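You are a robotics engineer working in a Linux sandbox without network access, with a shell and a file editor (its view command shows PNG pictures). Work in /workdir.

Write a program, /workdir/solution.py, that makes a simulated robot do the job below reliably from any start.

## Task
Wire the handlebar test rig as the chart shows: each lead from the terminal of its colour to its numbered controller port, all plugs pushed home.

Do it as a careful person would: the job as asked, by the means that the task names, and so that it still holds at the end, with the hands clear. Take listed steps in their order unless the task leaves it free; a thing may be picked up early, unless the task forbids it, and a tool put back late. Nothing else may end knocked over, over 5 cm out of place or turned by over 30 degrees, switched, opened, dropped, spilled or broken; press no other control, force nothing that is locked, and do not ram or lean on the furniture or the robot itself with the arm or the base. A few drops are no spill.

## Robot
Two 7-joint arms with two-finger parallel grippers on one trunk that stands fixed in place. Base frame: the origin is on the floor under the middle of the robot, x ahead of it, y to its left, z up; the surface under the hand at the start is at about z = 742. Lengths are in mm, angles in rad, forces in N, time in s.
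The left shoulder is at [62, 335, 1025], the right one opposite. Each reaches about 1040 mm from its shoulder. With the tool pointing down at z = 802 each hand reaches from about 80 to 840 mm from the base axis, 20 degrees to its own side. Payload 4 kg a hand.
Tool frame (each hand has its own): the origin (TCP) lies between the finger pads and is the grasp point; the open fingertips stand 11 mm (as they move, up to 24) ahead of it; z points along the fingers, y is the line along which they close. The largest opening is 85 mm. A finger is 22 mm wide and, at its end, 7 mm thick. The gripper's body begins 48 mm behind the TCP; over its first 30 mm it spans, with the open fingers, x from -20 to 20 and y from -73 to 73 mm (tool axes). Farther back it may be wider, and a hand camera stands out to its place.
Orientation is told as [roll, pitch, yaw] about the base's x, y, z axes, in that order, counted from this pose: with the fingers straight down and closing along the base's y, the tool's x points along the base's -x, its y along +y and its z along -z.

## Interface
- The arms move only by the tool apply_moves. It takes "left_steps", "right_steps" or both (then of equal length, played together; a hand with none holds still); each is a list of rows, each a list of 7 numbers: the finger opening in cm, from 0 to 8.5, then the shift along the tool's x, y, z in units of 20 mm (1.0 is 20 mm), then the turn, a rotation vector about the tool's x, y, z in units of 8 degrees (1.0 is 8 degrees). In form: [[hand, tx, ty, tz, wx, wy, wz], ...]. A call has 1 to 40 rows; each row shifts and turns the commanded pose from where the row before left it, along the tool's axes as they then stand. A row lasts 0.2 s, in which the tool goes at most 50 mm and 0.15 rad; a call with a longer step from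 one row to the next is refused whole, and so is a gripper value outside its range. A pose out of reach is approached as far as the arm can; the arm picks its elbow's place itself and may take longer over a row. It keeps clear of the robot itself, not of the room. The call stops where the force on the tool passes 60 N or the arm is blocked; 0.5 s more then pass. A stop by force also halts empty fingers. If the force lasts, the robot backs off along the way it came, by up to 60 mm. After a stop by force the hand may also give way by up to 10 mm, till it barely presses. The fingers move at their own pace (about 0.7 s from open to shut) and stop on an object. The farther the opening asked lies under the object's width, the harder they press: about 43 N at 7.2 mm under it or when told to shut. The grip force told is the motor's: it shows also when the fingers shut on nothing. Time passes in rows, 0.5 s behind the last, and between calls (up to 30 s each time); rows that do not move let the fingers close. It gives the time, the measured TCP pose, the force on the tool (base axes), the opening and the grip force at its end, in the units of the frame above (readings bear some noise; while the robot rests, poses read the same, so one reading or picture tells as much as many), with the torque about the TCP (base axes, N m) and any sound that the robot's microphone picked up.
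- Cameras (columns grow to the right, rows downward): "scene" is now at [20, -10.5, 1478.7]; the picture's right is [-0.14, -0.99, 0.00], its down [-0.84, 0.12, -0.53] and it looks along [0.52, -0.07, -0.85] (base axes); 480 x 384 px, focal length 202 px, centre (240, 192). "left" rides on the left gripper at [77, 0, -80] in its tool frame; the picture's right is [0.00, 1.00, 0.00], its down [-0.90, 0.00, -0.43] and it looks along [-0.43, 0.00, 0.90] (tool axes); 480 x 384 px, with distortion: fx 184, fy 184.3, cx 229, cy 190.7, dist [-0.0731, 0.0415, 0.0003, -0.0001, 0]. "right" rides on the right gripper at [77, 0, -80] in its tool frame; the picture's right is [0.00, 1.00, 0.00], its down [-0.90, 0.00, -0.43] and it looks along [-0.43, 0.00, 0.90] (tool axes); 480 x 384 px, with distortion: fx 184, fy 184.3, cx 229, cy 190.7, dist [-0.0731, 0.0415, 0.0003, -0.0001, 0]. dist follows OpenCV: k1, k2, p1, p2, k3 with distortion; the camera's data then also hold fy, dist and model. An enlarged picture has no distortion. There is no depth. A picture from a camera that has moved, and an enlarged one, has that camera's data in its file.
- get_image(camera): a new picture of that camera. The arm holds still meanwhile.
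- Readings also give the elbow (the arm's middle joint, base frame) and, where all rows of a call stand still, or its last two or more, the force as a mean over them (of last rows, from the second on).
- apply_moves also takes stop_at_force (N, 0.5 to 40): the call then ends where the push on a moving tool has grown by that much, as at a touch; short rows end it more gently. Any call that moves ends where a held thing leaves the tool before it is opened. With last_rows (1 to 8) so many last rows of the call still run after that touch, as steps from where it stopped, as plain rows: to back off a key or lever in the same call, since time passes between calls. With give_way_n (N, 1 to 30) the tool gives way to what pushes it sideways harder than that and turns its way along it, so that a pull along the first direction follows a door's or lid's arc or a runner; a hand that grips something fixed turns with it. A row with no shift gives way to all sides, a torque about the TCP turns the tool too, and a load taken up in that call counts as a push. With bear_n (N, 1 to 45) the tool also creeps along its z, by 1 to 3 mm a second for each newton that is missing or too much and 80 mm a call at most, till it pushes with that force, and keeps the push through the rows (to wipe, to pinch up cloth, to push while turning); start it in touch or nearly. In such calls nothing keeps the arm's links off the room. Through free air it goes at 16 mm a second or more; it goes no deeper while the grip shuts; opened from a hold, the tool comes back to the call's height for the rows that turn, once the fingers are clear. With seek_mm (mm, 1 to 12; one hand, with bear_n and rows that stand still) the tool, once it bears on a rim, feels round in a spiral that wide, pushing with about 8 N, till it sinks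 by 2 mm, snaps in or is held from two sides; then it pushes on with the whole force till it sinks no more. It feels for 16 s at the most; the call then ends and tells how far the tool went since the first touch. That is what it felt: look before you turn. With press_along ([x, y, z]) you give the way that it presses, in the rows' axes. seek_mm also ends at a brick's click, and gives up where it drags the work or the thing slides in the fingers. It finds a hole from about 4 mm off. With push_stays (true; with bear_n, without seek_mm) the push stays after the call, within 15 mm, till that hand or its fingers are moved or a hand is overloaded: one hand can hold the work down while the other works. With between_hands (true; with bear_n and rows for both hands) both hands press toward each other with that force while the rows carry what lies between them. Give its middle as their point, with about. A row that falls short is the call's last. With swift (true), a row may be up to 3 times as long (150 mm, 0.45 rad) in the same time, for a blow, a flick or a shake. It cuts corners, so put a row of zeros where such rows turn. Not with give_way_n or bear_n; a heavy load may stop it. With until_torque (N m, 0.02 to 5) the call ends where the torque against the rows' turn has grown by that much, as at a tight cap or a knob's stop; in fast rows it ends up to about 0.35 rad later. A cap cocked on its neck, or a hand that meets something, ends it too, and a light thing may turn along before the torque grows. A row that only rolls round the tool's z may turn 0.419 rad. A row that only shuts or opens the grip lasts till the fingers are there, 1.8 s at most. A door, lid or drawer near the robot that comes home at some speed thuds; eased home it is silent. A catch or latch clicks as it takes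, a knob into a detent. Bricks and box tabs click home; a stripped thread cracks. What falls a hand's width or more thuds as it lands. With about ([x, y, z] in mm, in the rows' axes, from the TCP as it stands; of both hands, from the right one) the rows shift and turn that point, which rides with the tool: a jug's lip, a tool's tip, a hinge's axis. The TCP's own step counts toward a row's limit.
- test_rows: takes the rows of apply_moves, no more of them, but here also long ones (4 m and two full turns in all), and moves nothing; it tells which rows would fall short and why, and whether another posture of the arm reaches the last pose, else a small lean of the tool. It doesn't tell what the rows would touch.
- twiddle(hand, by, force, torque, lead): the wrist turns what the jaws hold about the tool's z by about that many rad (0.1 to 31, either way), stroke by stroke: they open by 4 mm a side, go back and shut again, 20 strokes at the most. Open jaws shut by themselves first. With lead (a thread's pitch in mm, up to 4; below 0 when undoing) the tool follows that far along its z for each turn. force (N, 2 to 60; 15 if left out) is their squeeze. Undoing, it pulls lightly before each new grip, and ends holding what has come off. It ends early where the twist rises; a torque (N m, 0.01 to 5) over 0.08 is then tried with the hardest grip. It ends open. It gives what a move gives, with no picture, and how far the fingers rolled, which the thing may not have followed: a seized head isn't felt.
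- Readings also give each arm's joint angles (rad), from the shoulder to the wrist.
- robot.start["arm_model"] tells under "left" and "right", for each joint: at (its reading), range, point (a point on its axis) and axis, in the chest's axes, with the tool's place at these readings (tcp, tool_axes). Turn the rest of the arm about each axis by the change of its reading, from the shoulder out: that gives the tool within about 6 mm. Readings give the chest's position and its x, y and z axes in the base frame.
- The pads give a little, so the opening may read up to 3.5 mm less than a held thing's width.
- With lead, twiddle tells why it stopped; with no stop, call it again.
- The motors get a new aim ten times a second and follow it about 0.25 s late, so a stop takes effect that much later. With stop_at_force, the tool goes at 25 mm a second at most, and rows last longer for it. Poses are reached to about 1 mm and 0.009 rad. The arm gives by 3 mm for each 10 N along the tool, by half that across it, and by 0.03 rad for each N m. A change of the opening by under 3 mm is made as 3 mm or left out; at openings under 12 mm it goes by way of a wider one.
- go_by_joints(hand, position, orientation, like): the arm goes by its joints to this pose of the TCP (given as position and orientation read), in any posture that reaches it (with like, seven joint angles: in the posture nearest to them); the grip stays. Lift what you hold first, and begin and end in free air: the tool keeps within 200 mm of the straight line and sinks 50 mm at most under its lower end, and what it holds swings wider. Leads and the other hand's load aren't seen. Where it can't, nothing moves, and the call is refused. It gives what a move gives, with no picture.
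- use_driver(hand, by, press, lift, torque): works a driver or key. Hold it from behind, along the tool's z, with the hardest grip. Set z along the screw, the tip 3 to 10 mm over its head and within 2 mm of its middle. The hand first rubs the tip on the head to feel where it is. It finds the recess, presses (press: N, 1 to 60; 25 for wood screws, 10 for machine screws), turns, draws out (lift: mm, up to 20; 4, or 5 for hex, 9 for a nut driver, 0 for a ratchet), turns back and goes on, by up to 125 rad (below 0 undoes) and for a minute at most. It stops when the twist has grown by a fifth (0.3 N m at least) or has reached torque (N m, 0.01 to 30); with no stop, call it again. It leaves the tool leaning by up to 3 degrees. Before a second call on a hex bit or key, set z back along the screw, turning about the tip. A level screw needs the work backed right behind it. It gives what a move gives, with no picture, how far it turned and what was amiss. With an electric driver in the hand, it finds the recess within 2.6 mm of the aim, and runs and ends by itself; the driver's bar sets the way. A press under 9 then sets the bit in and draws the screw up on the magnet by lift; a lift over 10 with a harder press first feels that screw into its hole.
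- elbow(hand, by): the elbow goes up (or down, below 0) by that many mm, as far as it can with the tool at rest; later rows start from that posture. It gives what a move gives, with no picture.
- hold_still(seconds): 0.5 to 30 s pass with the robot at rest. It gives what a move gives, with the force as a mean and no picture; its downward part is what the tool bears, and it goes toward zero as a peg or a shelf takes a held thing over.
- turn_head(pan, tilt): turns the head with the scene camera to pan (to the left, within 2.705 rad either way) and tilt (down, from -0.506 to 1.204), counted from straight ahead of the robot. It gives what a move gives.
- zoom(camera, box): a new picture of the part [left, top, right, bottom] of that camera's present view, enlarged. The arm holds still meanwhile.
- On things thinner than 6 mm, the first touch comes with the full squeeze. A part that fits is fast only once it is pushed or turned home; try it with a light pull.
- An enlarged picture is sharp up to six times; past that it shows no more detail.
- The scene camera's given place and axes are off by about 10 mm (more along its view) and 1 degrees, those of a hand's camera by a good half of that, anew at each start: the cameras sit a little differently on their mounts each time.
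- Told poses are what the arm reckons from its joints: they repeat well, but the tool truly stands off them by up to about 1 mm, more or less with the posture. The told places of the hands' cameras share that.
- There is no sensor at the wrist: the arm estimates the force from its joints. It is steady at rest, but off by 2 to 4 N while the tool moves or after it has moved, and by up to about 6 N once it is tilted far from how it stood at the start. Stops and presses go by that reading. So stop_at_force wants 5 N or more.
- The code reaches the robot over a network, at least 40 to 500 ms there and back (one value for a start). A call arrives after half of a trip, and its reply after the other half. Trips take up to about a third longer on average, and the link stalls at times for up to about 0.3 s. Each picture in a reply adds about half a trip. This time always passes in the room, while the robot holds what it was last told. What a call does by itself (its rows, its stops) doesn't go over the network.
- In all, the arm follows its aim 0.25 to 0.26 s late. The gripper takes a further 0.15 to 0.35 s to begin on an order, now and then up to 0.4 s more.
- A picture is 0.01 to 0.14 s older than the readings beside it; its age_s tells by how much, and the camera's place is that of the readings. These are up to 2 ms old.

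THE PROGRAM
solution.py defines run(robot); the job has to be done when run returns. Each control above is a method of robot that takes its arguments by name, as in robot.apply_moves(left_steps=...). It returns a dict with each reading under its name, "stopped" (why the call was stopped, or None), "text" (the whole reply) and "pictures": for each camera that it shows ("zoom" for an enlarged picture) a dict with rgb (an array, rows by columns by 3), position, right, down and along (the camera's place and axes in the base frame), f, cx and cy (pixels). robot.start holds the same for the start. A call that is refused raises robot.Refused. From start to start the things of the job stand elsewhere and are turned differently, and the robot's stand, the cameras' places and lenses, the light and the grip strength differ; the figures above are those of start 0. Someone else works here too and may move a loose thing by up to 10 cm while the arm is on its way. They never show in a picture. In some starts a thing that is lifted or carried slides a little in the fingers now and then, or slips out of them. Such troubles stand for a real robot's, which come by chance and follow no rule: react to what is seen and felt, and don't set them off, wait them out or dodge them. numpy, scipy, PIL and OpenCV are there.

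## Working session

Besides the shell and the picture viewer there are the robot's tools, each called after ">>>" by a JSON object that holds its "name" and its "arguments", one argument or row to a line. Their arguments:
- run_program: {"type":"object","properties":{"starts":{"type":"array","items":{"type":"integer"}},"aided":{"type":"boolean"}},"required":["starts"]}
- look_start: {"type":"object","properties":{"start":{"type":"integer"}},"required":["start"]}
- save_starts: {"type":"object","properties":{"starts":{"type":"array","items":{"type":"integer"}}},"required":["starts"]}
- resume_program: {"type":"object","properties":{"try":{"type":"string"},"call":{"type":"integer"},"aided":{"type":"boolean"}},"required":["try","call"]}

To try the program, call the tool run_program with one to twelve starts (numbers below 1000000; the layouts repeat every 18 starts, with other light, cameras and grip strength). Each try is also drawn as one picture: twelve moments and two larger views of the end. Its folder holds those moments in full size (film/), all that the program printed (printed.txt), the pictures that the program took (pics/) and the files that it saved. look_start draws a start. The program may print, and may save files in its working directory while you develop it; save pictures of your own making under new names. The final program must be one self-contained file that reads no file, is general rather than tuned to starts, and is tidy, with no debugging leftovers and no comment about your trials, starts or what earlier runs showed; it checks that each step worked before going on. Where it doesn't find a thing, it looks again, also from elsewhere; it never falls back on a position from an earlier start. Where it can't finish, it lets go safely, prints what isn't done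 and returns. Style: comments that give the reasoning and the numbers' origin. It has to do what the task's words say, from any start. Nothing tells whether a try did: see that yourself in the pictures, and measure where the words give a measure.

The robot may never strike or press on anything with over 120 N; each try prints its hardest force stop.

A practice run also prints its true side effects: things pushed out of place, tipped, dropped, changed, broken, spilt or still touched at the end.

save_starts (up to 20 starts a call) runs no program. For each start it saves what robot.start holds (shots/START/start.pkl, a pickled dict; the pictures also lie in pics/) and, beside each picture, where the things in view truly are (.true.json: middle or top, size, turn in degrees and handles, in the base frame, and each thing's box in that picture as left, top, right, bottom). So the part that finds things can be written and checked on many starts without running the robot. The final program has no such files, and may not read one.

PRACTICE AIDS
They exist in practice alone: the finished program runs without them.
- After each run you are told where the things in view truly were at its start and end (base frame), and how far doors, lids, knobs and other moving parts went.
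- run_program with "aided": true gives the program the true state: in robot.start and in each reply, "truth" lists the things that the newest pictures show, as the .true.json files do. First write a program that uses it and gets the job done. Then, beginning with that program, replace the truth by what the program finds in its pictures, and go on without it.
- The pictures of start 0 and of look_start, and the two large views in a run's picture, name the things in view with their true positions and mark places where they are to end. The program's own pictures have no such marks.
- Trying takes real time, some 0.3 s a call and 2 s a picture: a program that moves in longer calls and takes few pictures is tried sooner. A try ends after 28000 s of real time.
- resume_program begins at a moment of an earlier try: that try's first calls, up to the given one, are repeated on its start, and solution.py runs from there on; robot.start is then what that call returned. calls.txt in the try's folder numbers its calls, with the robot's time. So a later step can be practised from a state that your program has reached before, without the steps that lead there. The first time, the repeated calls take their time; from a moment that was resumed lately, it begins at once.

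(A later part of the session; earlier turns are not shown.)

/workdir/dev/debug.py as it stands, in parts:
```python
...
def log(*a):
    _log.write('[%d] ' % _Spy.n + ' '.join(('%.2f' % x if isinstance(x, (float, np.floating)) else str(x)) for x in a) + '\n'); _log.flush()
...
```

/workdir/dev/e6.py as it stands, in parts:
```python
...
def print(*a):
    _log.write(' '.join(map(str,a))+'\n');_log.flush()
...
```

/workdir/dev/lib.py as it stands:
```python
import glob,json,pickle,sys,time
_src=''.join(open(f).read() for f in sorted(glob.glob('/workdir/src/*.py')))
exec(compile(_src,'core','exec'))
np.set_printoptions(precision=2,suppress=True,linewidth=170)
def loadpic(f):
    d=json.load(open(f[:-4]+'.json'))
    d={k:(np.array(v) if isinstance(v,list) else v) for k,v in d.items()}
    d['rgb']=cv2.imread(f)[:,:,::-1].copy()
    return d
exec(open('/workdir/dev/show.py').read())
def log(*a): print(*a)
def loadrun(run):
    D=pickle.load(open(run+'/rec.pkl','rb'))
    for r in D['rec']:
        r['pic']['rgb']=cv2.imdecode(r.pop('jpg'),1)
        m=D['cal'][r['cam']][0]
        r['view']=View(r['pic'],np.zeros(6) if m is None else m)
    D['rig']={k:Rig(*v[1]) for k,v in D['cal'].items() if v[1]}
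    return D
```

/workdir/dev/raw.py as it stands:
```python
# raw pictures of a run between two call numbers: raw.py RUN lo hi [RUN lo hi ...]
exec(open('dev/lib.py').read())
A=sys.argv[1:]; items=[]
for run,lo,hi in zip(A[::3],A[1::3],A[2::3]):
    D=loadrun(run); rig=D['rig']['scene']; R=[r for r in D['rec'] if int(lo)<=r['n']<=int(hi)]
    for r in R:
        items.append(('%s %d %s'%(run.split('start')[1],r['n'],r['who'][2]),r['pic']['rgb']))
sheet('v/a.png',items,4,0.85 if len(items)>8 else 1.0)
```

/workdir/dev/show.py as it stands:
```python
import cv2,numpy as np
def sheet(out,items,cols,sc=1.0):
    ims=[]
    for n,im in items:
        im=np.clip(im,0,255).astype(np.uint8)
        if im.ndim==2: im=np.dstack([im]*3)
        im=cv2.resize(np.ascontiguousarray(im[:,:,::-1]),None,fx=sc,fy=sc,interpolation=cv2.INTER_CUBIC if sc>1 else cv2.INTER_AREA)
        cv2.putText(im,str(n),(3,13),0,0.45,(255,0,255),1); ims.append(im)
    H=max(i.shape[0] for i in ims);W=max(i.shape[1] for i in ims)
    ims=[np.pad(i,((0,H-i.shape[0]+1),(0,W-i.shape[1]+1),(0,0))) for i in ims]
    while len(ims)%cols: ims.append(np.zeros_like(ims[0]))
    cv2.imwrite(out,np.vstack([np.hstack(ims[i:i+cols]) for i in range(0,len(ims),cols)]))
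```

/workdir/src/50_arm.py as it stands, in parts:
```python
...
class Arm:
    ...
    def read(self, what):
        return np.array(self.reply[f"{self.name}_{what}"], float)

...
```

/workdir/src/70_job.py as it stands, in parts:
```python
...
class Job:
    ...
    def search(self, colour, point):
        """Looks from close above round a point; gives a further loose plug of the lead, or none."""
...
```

View /workdir/v/a.png

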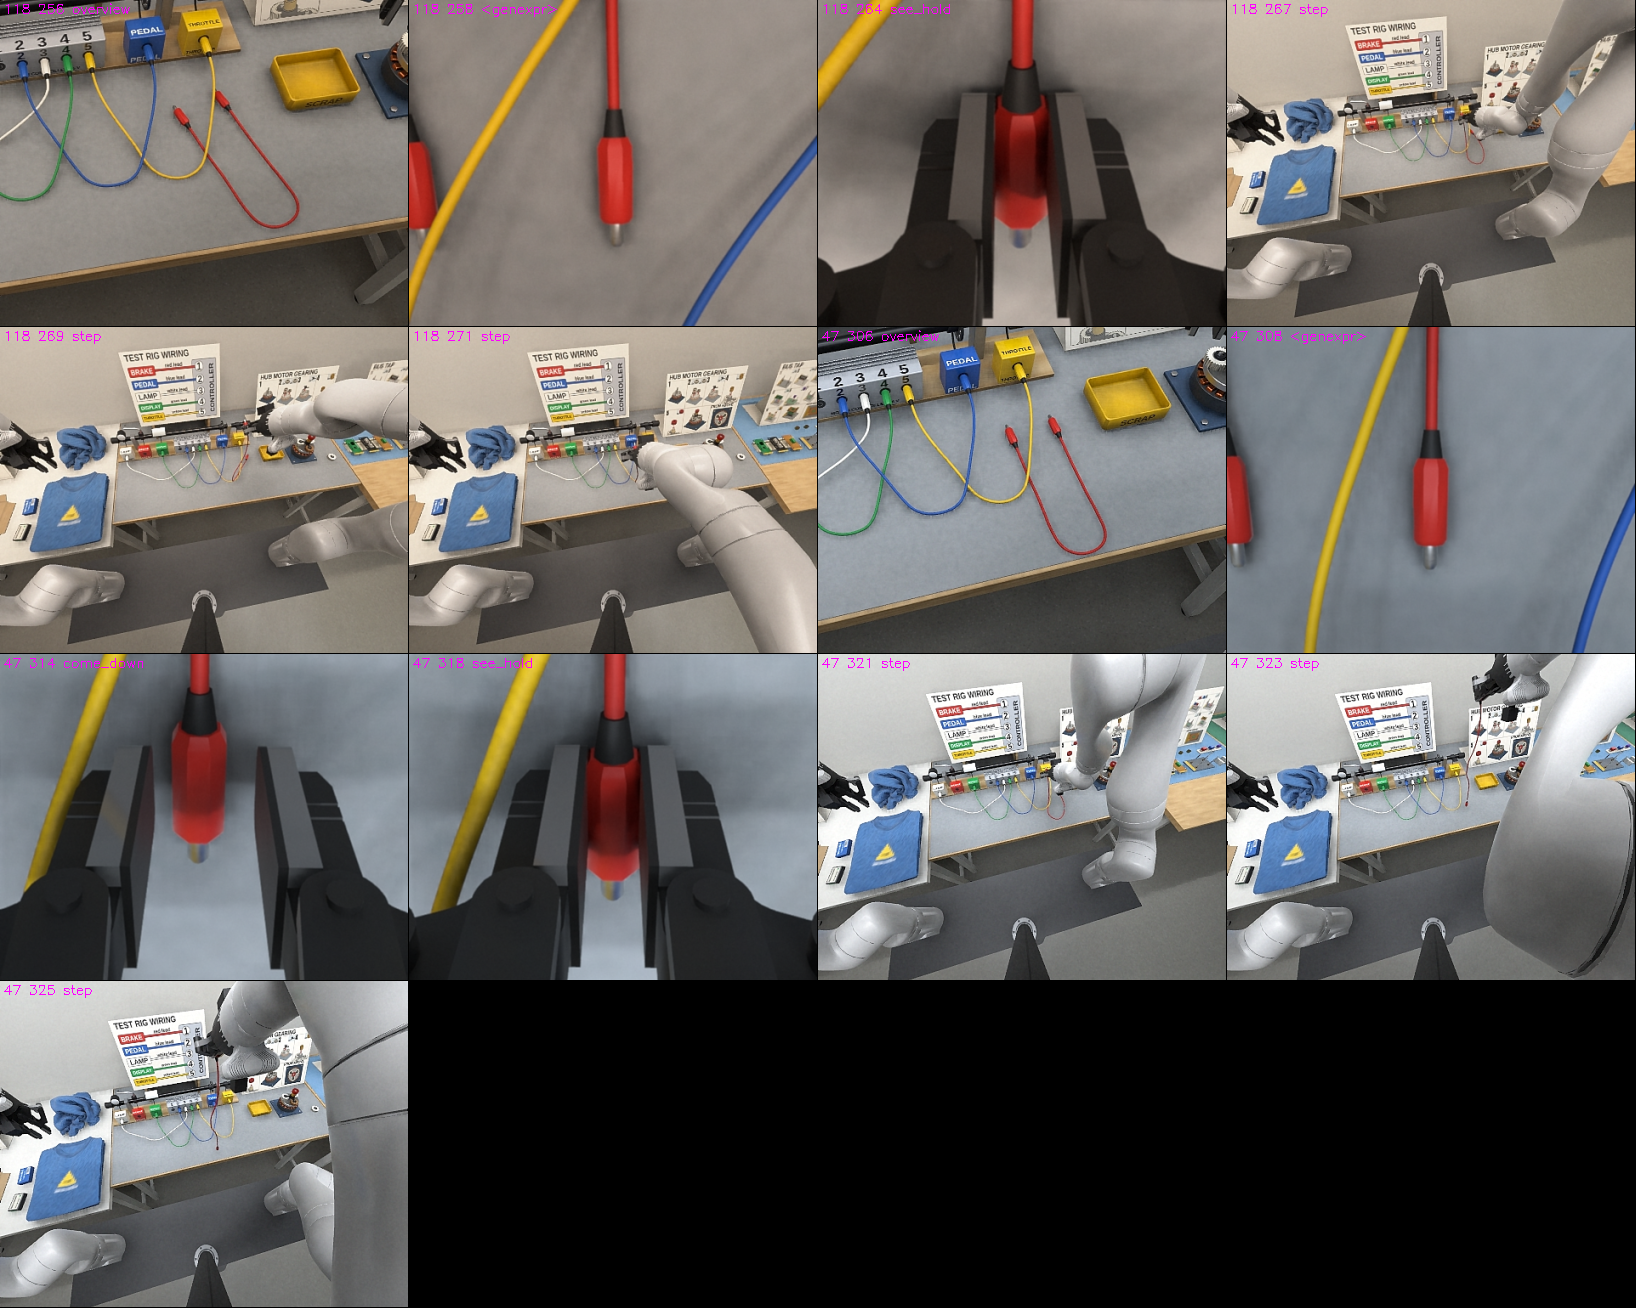

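```bash
cd /workdir && grep -n "SHORT\|HEARD\|stopped" runs/020_start{118,47,48,41,51}/log.txt | cut -c1-520; sed -n 255,282p runs/020_start118/calls.txt | cut -c1-220; cat dev/debug.py
```

```text
runs/020_start118/log.txt:158:[272] SHORT each, approached as far as the arm can: row 8 (row 8: the arm would meet the robot's body; short by 20.0 mm and 0.0 rad)
runs/020_start118/log.txt:159:[272]   stopped None [-270.35    2.53  154.94] [ 1.8  3.1 -0.1]
runs/020_start118/log.txt:160:[273] TROUBLE red the hand was stopped on its way
runs/020_start118/log.txt:161:[276] SHORT pproached as far as the arm can: row 29 (row 29: joint 4 at its end (1 is at the shoulder); short by 5.0 mm and 0.0 rad)
runs/020_start118/log.txt:162:[278] HEARD thud
runs/020_start47/log.txt:182:[326] SHORT each, approached as far as the arm can: row 9 (row 9: the arm would meet the robot's body; short by 20.0 mm and 0.0 rad)
runs/020_start47/log.txt:183:[326]   stopped None [-271.68   33.92  340.03] [-1.7 -0.7  2. ]
runs/020_start47/log.txt:184:[327] TROUBLE red the hand was stopped on its way
runs/020_start47/log.txt:185:[332] SHORT  approached as far as the arm can: row 1 (row 1: joint 4 at its end (1 is at the shoulder); short by 4.0 mm and 0.0 rad)
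runs/020_start47/log.txt:186:[334] HEARD thud
runs/020_start48/log.txt:4:[9] SHORT proached as far as the arm can: row 6 (row 6: joint 4 at its end (1 is at the shoulder); short by 11.0 mm and 0.087 rad)
runs/020_start48/log.txt:6:[11] SHORT pproached as far as the arm can: row 1 (row 1: joint 4 at its end (1 is at the shoulder); short by 5.0 mm and 0.087 rad)
runs/020_start48/log.txt:48:[92] SHORT oached as far as the arm can: row 13 (row 13: joint 4 at its end (1 is at the shoulder); short by 13.0 mm and 0.017 rad)
runs/020_start48/log.txt:84:[155]   stopped stopped in row 3 (right hand): the force on the tool changed by as much as was asked; the commanded pose now lies on the row's line, as far along as the tool got [-122.84  160.66  140.37] [ 2.8  0.8 -1.1]
runs/020_start48/log.txt:85:[156] TROUBLE blue the hand was stopped on its way
runs/020_start48/log.txt:101:[179] SHORT roached as far as the arm can: row 13 (row 13: joint 7 at its end (1 is at the shoulder); short by 24.0 mm and 0.07 rad)
runs/020_start48/log.txt:105:[196]   stopped stopped in row 13 (right hand): the force on the tool changed by as much as was asked; the commanded pose now lies on the row's line, as far along as the tool got [-121.15 -133.54   86.47] [ 2.9 -2.7 -0.3]
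runs/020_start48/log.txt:106:[197] TROUBLE blue the hand was stopped on its way
runs/020_start48/log.txt:107:[201] SHORT  approached as far as the arm can: row 2 (row 2: joint 4 at its end (1 is at the shoulder); short by 5.0 mm and 0.0 rad)
runs/020_start48/log.txt:108:[203] HEARD thud
runs/020_start41/log.txt:79:[144] SHORT oached as far as the arm can: row 13 (row 13: joint 4 at its end (1 is at the shoulder); short by 17.0 mm and 0.035 rad)
runs/020_start41/log.txt:135:[241] SHORT ch, approached as far as the arm can: row 15 (row 15: the arm would meet the robot's body; short by 19.0 mm and 0.0 rad)
runs/020_start41/log.txt:136:[241]   stopped None [-230.78   93.14  251.65] [0.8 1.2 0.3]
runs/020_start41/log.txt:137:[242] TROUBLE green the hand was stopped on its way
runs/020_start41/log.txt:138:[246] SHORT pproached as far as the arm can: row 28 (row 28: joint 4 at its end (1 is at the shoulder); short by 5.0 mm and 0.0 rad)
runs/020_start41/log.txt:139:[248] HEARD thud
runs/020_start41/log.txt:207:[348] SHORT hed as far as the arm can: row 14 (row 14: joint 1, 7 at its end (1 is at the shoulder); short by 45.0 mm and 0.035 rad)
runs/020_start41/log.txt:307:[463] STOP stopped in row 2 (right hand): it sank and bears again, or is held from two sides; the commanded pose is now the measured one
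runs/020_start41/log.txt:308:[463]   seek 12.47 snap stopped in row 2 (right hand): it sank and bears again, or is held from two sides; the commanded pose is now the measured one
runs/020_start51/log.txt:117:[219]   stopped stopped in row 2 (right hand): the force on the tool changed by as much as was asked; the commanded pose now lies on the row's line, as far along as the tool got [-127.15  189.08  131.84] [ 5.1  1.4 -3.1]
runs/020_start51/log.txt:118:[220] TROUBLE green the hand was stopped on its way
255 578.7 s apply_moves
256 580.0 s apply_moves
257 581.3 s apply_moves
258 582.6 s apply_moves
259 583.9 s apply_moves
260 585.0 s apply_moves
261 586.5 s apply_moves
262 589.4 s apply_moves
263 596.3 s apply_moves
264 598.8 s apply_moves
265 599.3 s zoom
266 599.9 s zoom
267 601.0 s test_rows
268 601.3 s test_rows
269 601.7 s test_rows
270 602.1 s test_rows
271 602.5 s test_rows
272 603.0 s test_rows
273 603.4 s test_rows
274 603.8 s test_rows
275 606.2 s apply_moves
276 606.6 s zoom
277 608.4 s apply_moves
278 612.2 s apply_moves
279 614.3 s apply_moves
280 615.5 s apply_moves
281 617.2 s apply_moves
282 617.6 s zoom


import pickle as _pickle, traceback as _tb
np.set_printoptions(precision=2, suppress=True, linewidth=200, legacy='1.25')
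_log = open('log.txt', 'w')
_REC = []
def log(*a):
    _log.write('[%d] ' % _Spy.n + ' '.join(('%.2f' % x if isinstance(x, (float, np.floating)) else str(x)) for x in a) + '\n'); _log.flush()
class _Spy:
    n = 0
    def __init__(s, r):
        s._r = r; s.start = r.start; s.Refused = r.Refused; s.state = {}
    def __getattr__(s, name):
        def f(**k):
            r = getattr(s._r, name)(**k)
            if name != 'test_rows': _Spy.n += 1
            s.state.update({a: b for a, b in r.items() if a.split('_')[0] in ('left', 'right', 'clock')})
            if r.get('heard') and 'snap' not in str(r.get('heard')): log('HEARD', r['heard'])
            if r.get('stopped') and 'as much as was asked' not in r['stopped']: log('STOP', r['stopped'])
            if name != 'test_rows' and 'out of reach' in r['text']: log('SHORT', [l for l in r['text'].split('\n') if 'out of reach' in l][0][-120:])
            if r.get('pictures'):
                import inspect
                who = [x.function for x in inspect.stack()[1:7]]
                for c, p in r['pictures'].items():
                    _REC.append(dict(n=_Spy.n, cam=k.get('camera'), who=who, state=dict(s.state), truth=r.get('truth'),
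                                     pic={a: b for a, b in p.items() if a != 'rgb'}, jpg=cv2.imencode('.png', p['rgb'])[1]))
            return r
        return f
_run = run
_JOBS = []
_init = Job.__init__
def _init2(self, robot):
    _JOBS.append(self); _init(self, robot)
Job.__init__ = _init2
def run(robot):
    try:
        _run(_Spy(robot))
    except Exception:
        log(_tb.format_exc()); print('CRASH')
    j = _JOBS[0]
    cal = {a.name: (a.mount, a.rig and (a.rig.origin, a.rig.yaw)) for a in j.hands}
    sv = getattr(j, 'survey', None)
    cal['scene'] = (sv and sv.scene_mount, sv and (sv.rig.origin, sv.rig.yaw))
    cal['chart'] = (sv and sv.chart, None)
    _pickle.dump(dict(rec=_REC, cal=cal), open('rec.pkl', 'wb'))
```

```bash
cd /workdir && python3 dev/raw.py runs/020_start48 143 208 runs/020_start51 203 228
```

```text
(no output)
```

View /workdir/v/a.png

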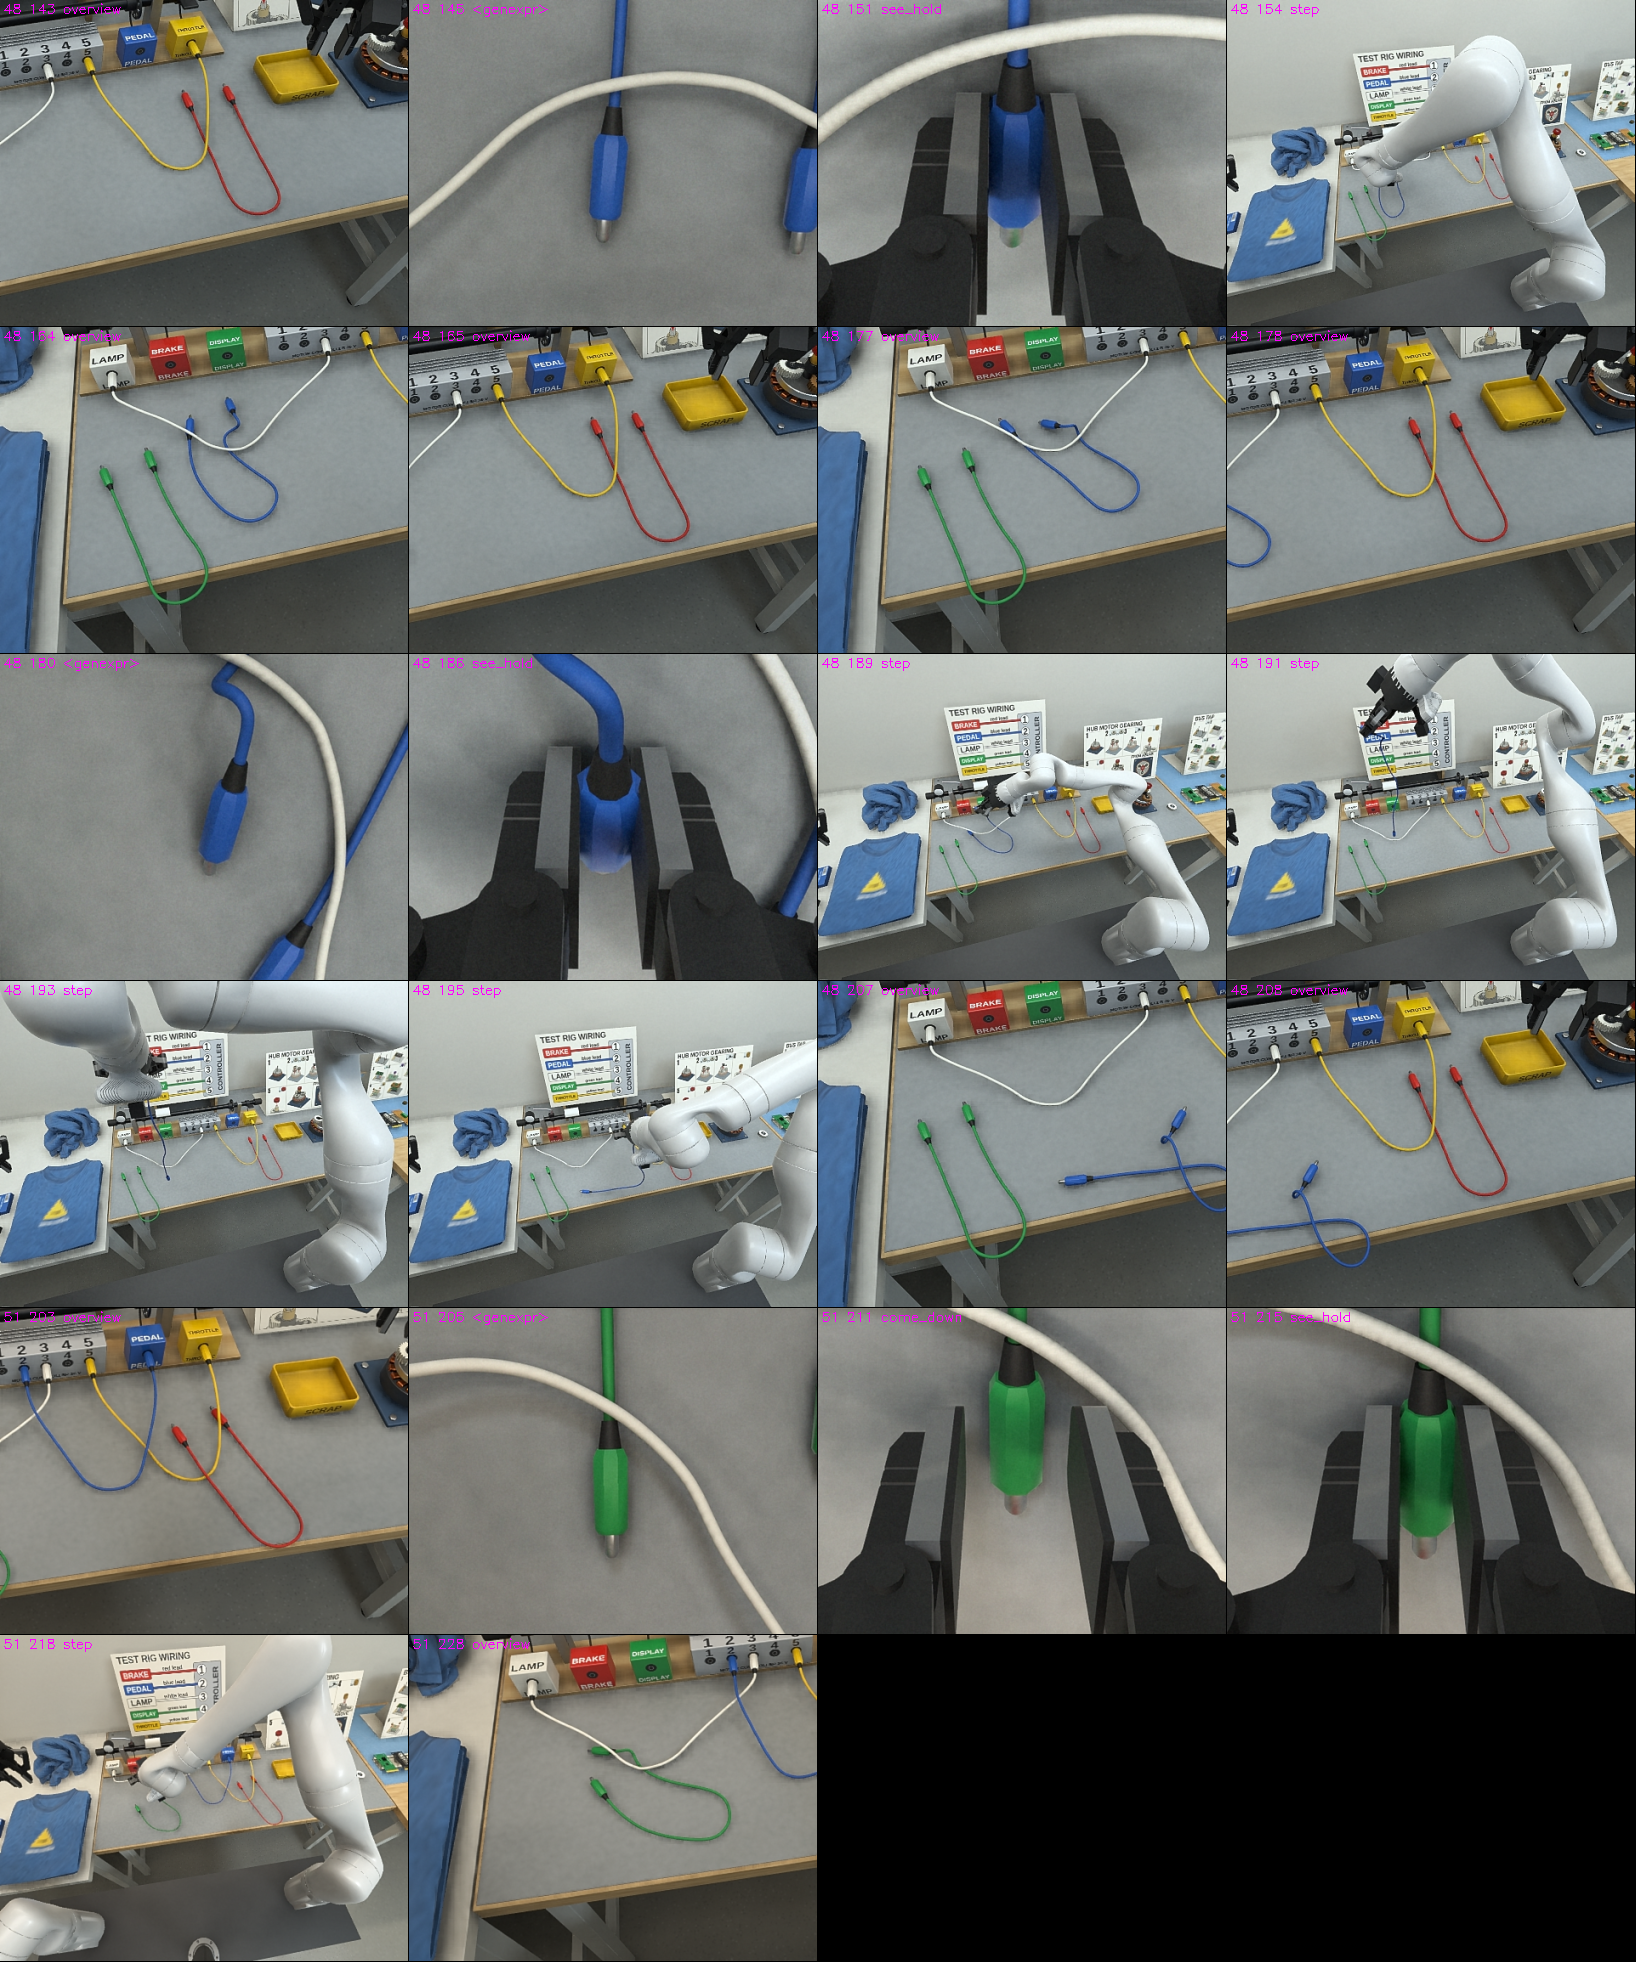

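```bash
cd /workdir && python3 dev/lg.py -t runs/020_start41 | cut -c1-420 | tail -22; python3 - <<'E'
exec(open('dev/lib.py').read())
D=loadrun('runs/020_start41'); items=[]
for r in D['rec']:
    if 202<=r['n']<=440 and r['who'][2]!='step' and not (300<=r['n']<=380) and not(r['who'][2]=='overview' and items and items[-1][0].endswith('overview')):
        items.append(('%d %s'%(r['n'],r['who'][2]),r['pic']['rgb']))
print(len(items)); sheet('v/a.png',items,6,0.62)
E
```

```text
[117] white 3 right 0
[143] blue blue right 0
[177] blue 2 left 0
[203] green 4 left 20 |spot [-230. 280. -36.] |out [array([-147.92, 281.85, 458. ])] |[-88.36 281.05] -18.98 0.90 |brush [11.26 -13.39] -0.05 |grip 0.95 12.1 |h: no fit 7.98 135.84 |[215] TROUBLE green the plug is not cleanly in the fingers
[221] green 4 left 20 |spot [-230. 280. -36.] |out [array([-147.96, 282.65, 458. ])] |[-88.04 282.57] -19.23 0.94 |brush [13.18 -7.77] -0.05 |grip 1.05 12.1 |h [-7.28 27.85] 25.26 miss 2.68 own 0.66 |SHORT |[241] stopped [-230.78 93.14 251.65] [0.8 1.2 0.3] |[242] TROUBLE green the hand was stopped on its way |SHORT
[248] HEARD thud
[253] === tow green left 0 [-228.01 232.81 -36. ] [-0. -80. 0.] |cord 1.25 3.1
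[266] green 4 right 0 |spot [-230. 320. -36.] |out [array([-206.99, 197.59, 358. ])] |[-148.75 196.05] 17.79 1 |brush [-10.4 2.96] -0.50 |high 15.60 |[275] TROUBLE green the fingers came down on something
[281] green 4 right 0 |spot [-230. 320. -36.] |out [array([-196.42, 189.68, 358. ])] |[-138.32 188.41] 6.21 1 |brush [14.91 1.62] -0.50 |grip 4.30 12.1 |h: no boot 0.01 |[293] TROUBLE green the plug is not cleanly in the fingers
[299] === tow red right 0 [-256.17 -216.37 -36. ] [0. 50. 0.] |cord 0.20 3.1
[312] red red right 20
[351] red 1 right 0
[382] === tow green left 0 [-253.63 169.5 -36. ] [-31.06 -115.91 0. ] |cord 0.25 3.1
[395] green 4 right 0 |spot [-250. 300. -36.] |out [array([-262.94, 120.92, 458. ])] |[-202.53 120.88] 50.39 0.89 |brush [-9.56 -11.56] -0.20 |high 13.90 |[404] TROUBLE green the fingers came down on something
[410] green 4 right 0 |spot [-250. 300. -36.] |out [array([-262.89, 120.53, 458. ])] |[-201.91 120.39] 49.19 0.94 |brush [-11.76 -13.62] -0.20 |high 8.30 |[419] TROUBLE green the fingers came down on something
[425] === tow green left 0 [-244.13 72.62 -36. ] [-40. -69.28 0. ] |cord -0.05 1.9
[438] green 4 right 0
[463] STOP stopped in row 2 (right hand): it sank and bears again, or is held from two sides; the commanded pose is now the measured one |seek 12.47 snap stopped in row 2 (right hand): it sank and bears again, or is held from two sides; the commanded pose is now the measured one
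  seat? 4 3 -1 0.59 1 1
  seat? 4 3 0 0.89 1 1
[472] INSPECT 4 3 |h [0.48 0.09] -4.09 miss 0.40 |push 7.5@6 7.8@15 9.4@22 10.3@29 11.6@32 |h [2.7 -0.29] -6.99 miss 0.39
[489] green green left 0
23
```

View /workdir/v/a.png

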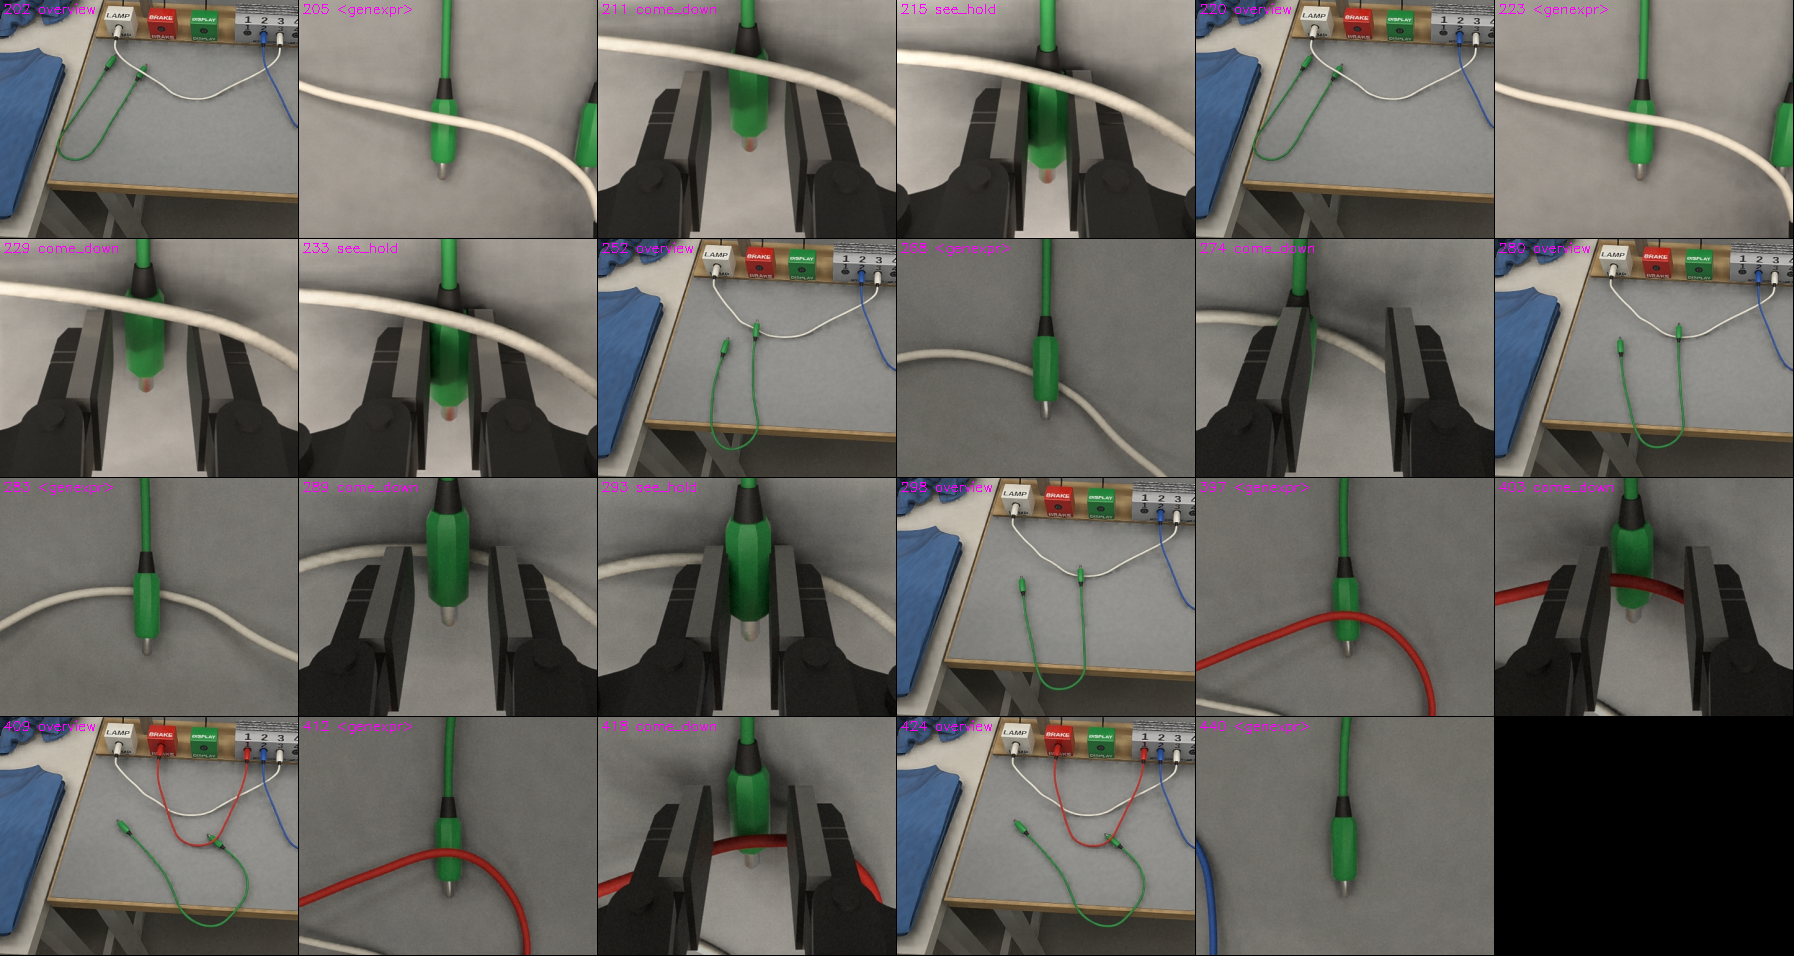

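```bash
cd /workdir && python3 - <<'E'
import glob,re,collections
C=collections.Counter()
for f in sorted(glob.glob('runs/01[2-9]_*/log.txt')+glob.glob('runs/020_*/log.txt')):
    steps=re.split(r'\n(?=\[\d+\] ===)',open(f).read())
    for s in steps[1:]:
        kind=s.split()[2]
        b=re.search(r'brush \[\s*(\S+)\s+(\S+)\s*\]',s)
        k='-' if not b else 'b0' if abs(float(b[1]))+abs(float(b[2]))<4 else 'b'
        t=re.search(r'TROUBLE \w+ (.*)',s)
        C[kind,k,t[1] if t else 'ok']+=1
for k,v in sorted(C.items()): print(k,v)
E
```

```text
('connect', '-', 'ok') 221
('connect', '-', 'the fingers came down on something') 1
('connect', '-', 'the fingers did not close on the plug') 6
('connect', '-', 'the hand was stopped on its way') 8
('connect', '-', 'the plug is not cleanly in the fingers') 8
('connect', '-', 'the plug is not where it seemed to be') 1
('connect', '-', 'the plug sits badly in the fingers') 2
('connect', 'b', 'ok') 36
('connect', 'b', 'the fingers came down on something') 9
('connect', 'b', 'the fingers did not close on the plug') 1
('connect', 'b', 'the hand was stopped on its way') 11
('connect', 'b', 'the plug is not cleanly in the fingers') 6
('connect', 'b', 'the plug sits badly in the fingers') 3
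('connect', 'b0', 'ok') 23
('connect', 'b0', 'the fingers came down on something') 1
('connect', 'b0', 'the hand was stopped on its way') 5
('relay', '-', 'ok') 23
('relay', 'b', 'ok') 1
('search', '-', 'ok') 4
('search', '-', 'the cord lies free nowhere') 51
('tow', '-', 'ok') 42
('tow', '-', 'the fingers came down on something') 2
('tow', '-', 'the fingers did not close on the cord') 4
('tow', '-', 'the hand was stopped on its way') 1
```

```bash
cd /workdir && python3 - <<'E'
exec(open('dev/lib.py').read())
import glob,re
items=[]
for f in sorted(glob.glob('runs/01[2-9]_*/log.txt')+glob.glob('runs/020_*/log.txt')):
    ns=[int(n) for n in re.findall(r'\[(\d+)\] TROUBLE \w+ the plug (?:is not cleanly|sits badly)',open(f).read())]
    if not ns: continue
    try: D=loadrun(f[:-8])
    except Exception as e: print(f,e); continue
    for n in ns:
        r=[r for r in D['rec'] if r['n']<=n][-1]
        items.append(('%s %d %s'%(f[5:-8].replace('_start',':'),n,r['who'][3]),r['pic']['rgb']))
print(len(items)); sheet('v/a.png',items,5,0.7)
E
```

```text
19
```

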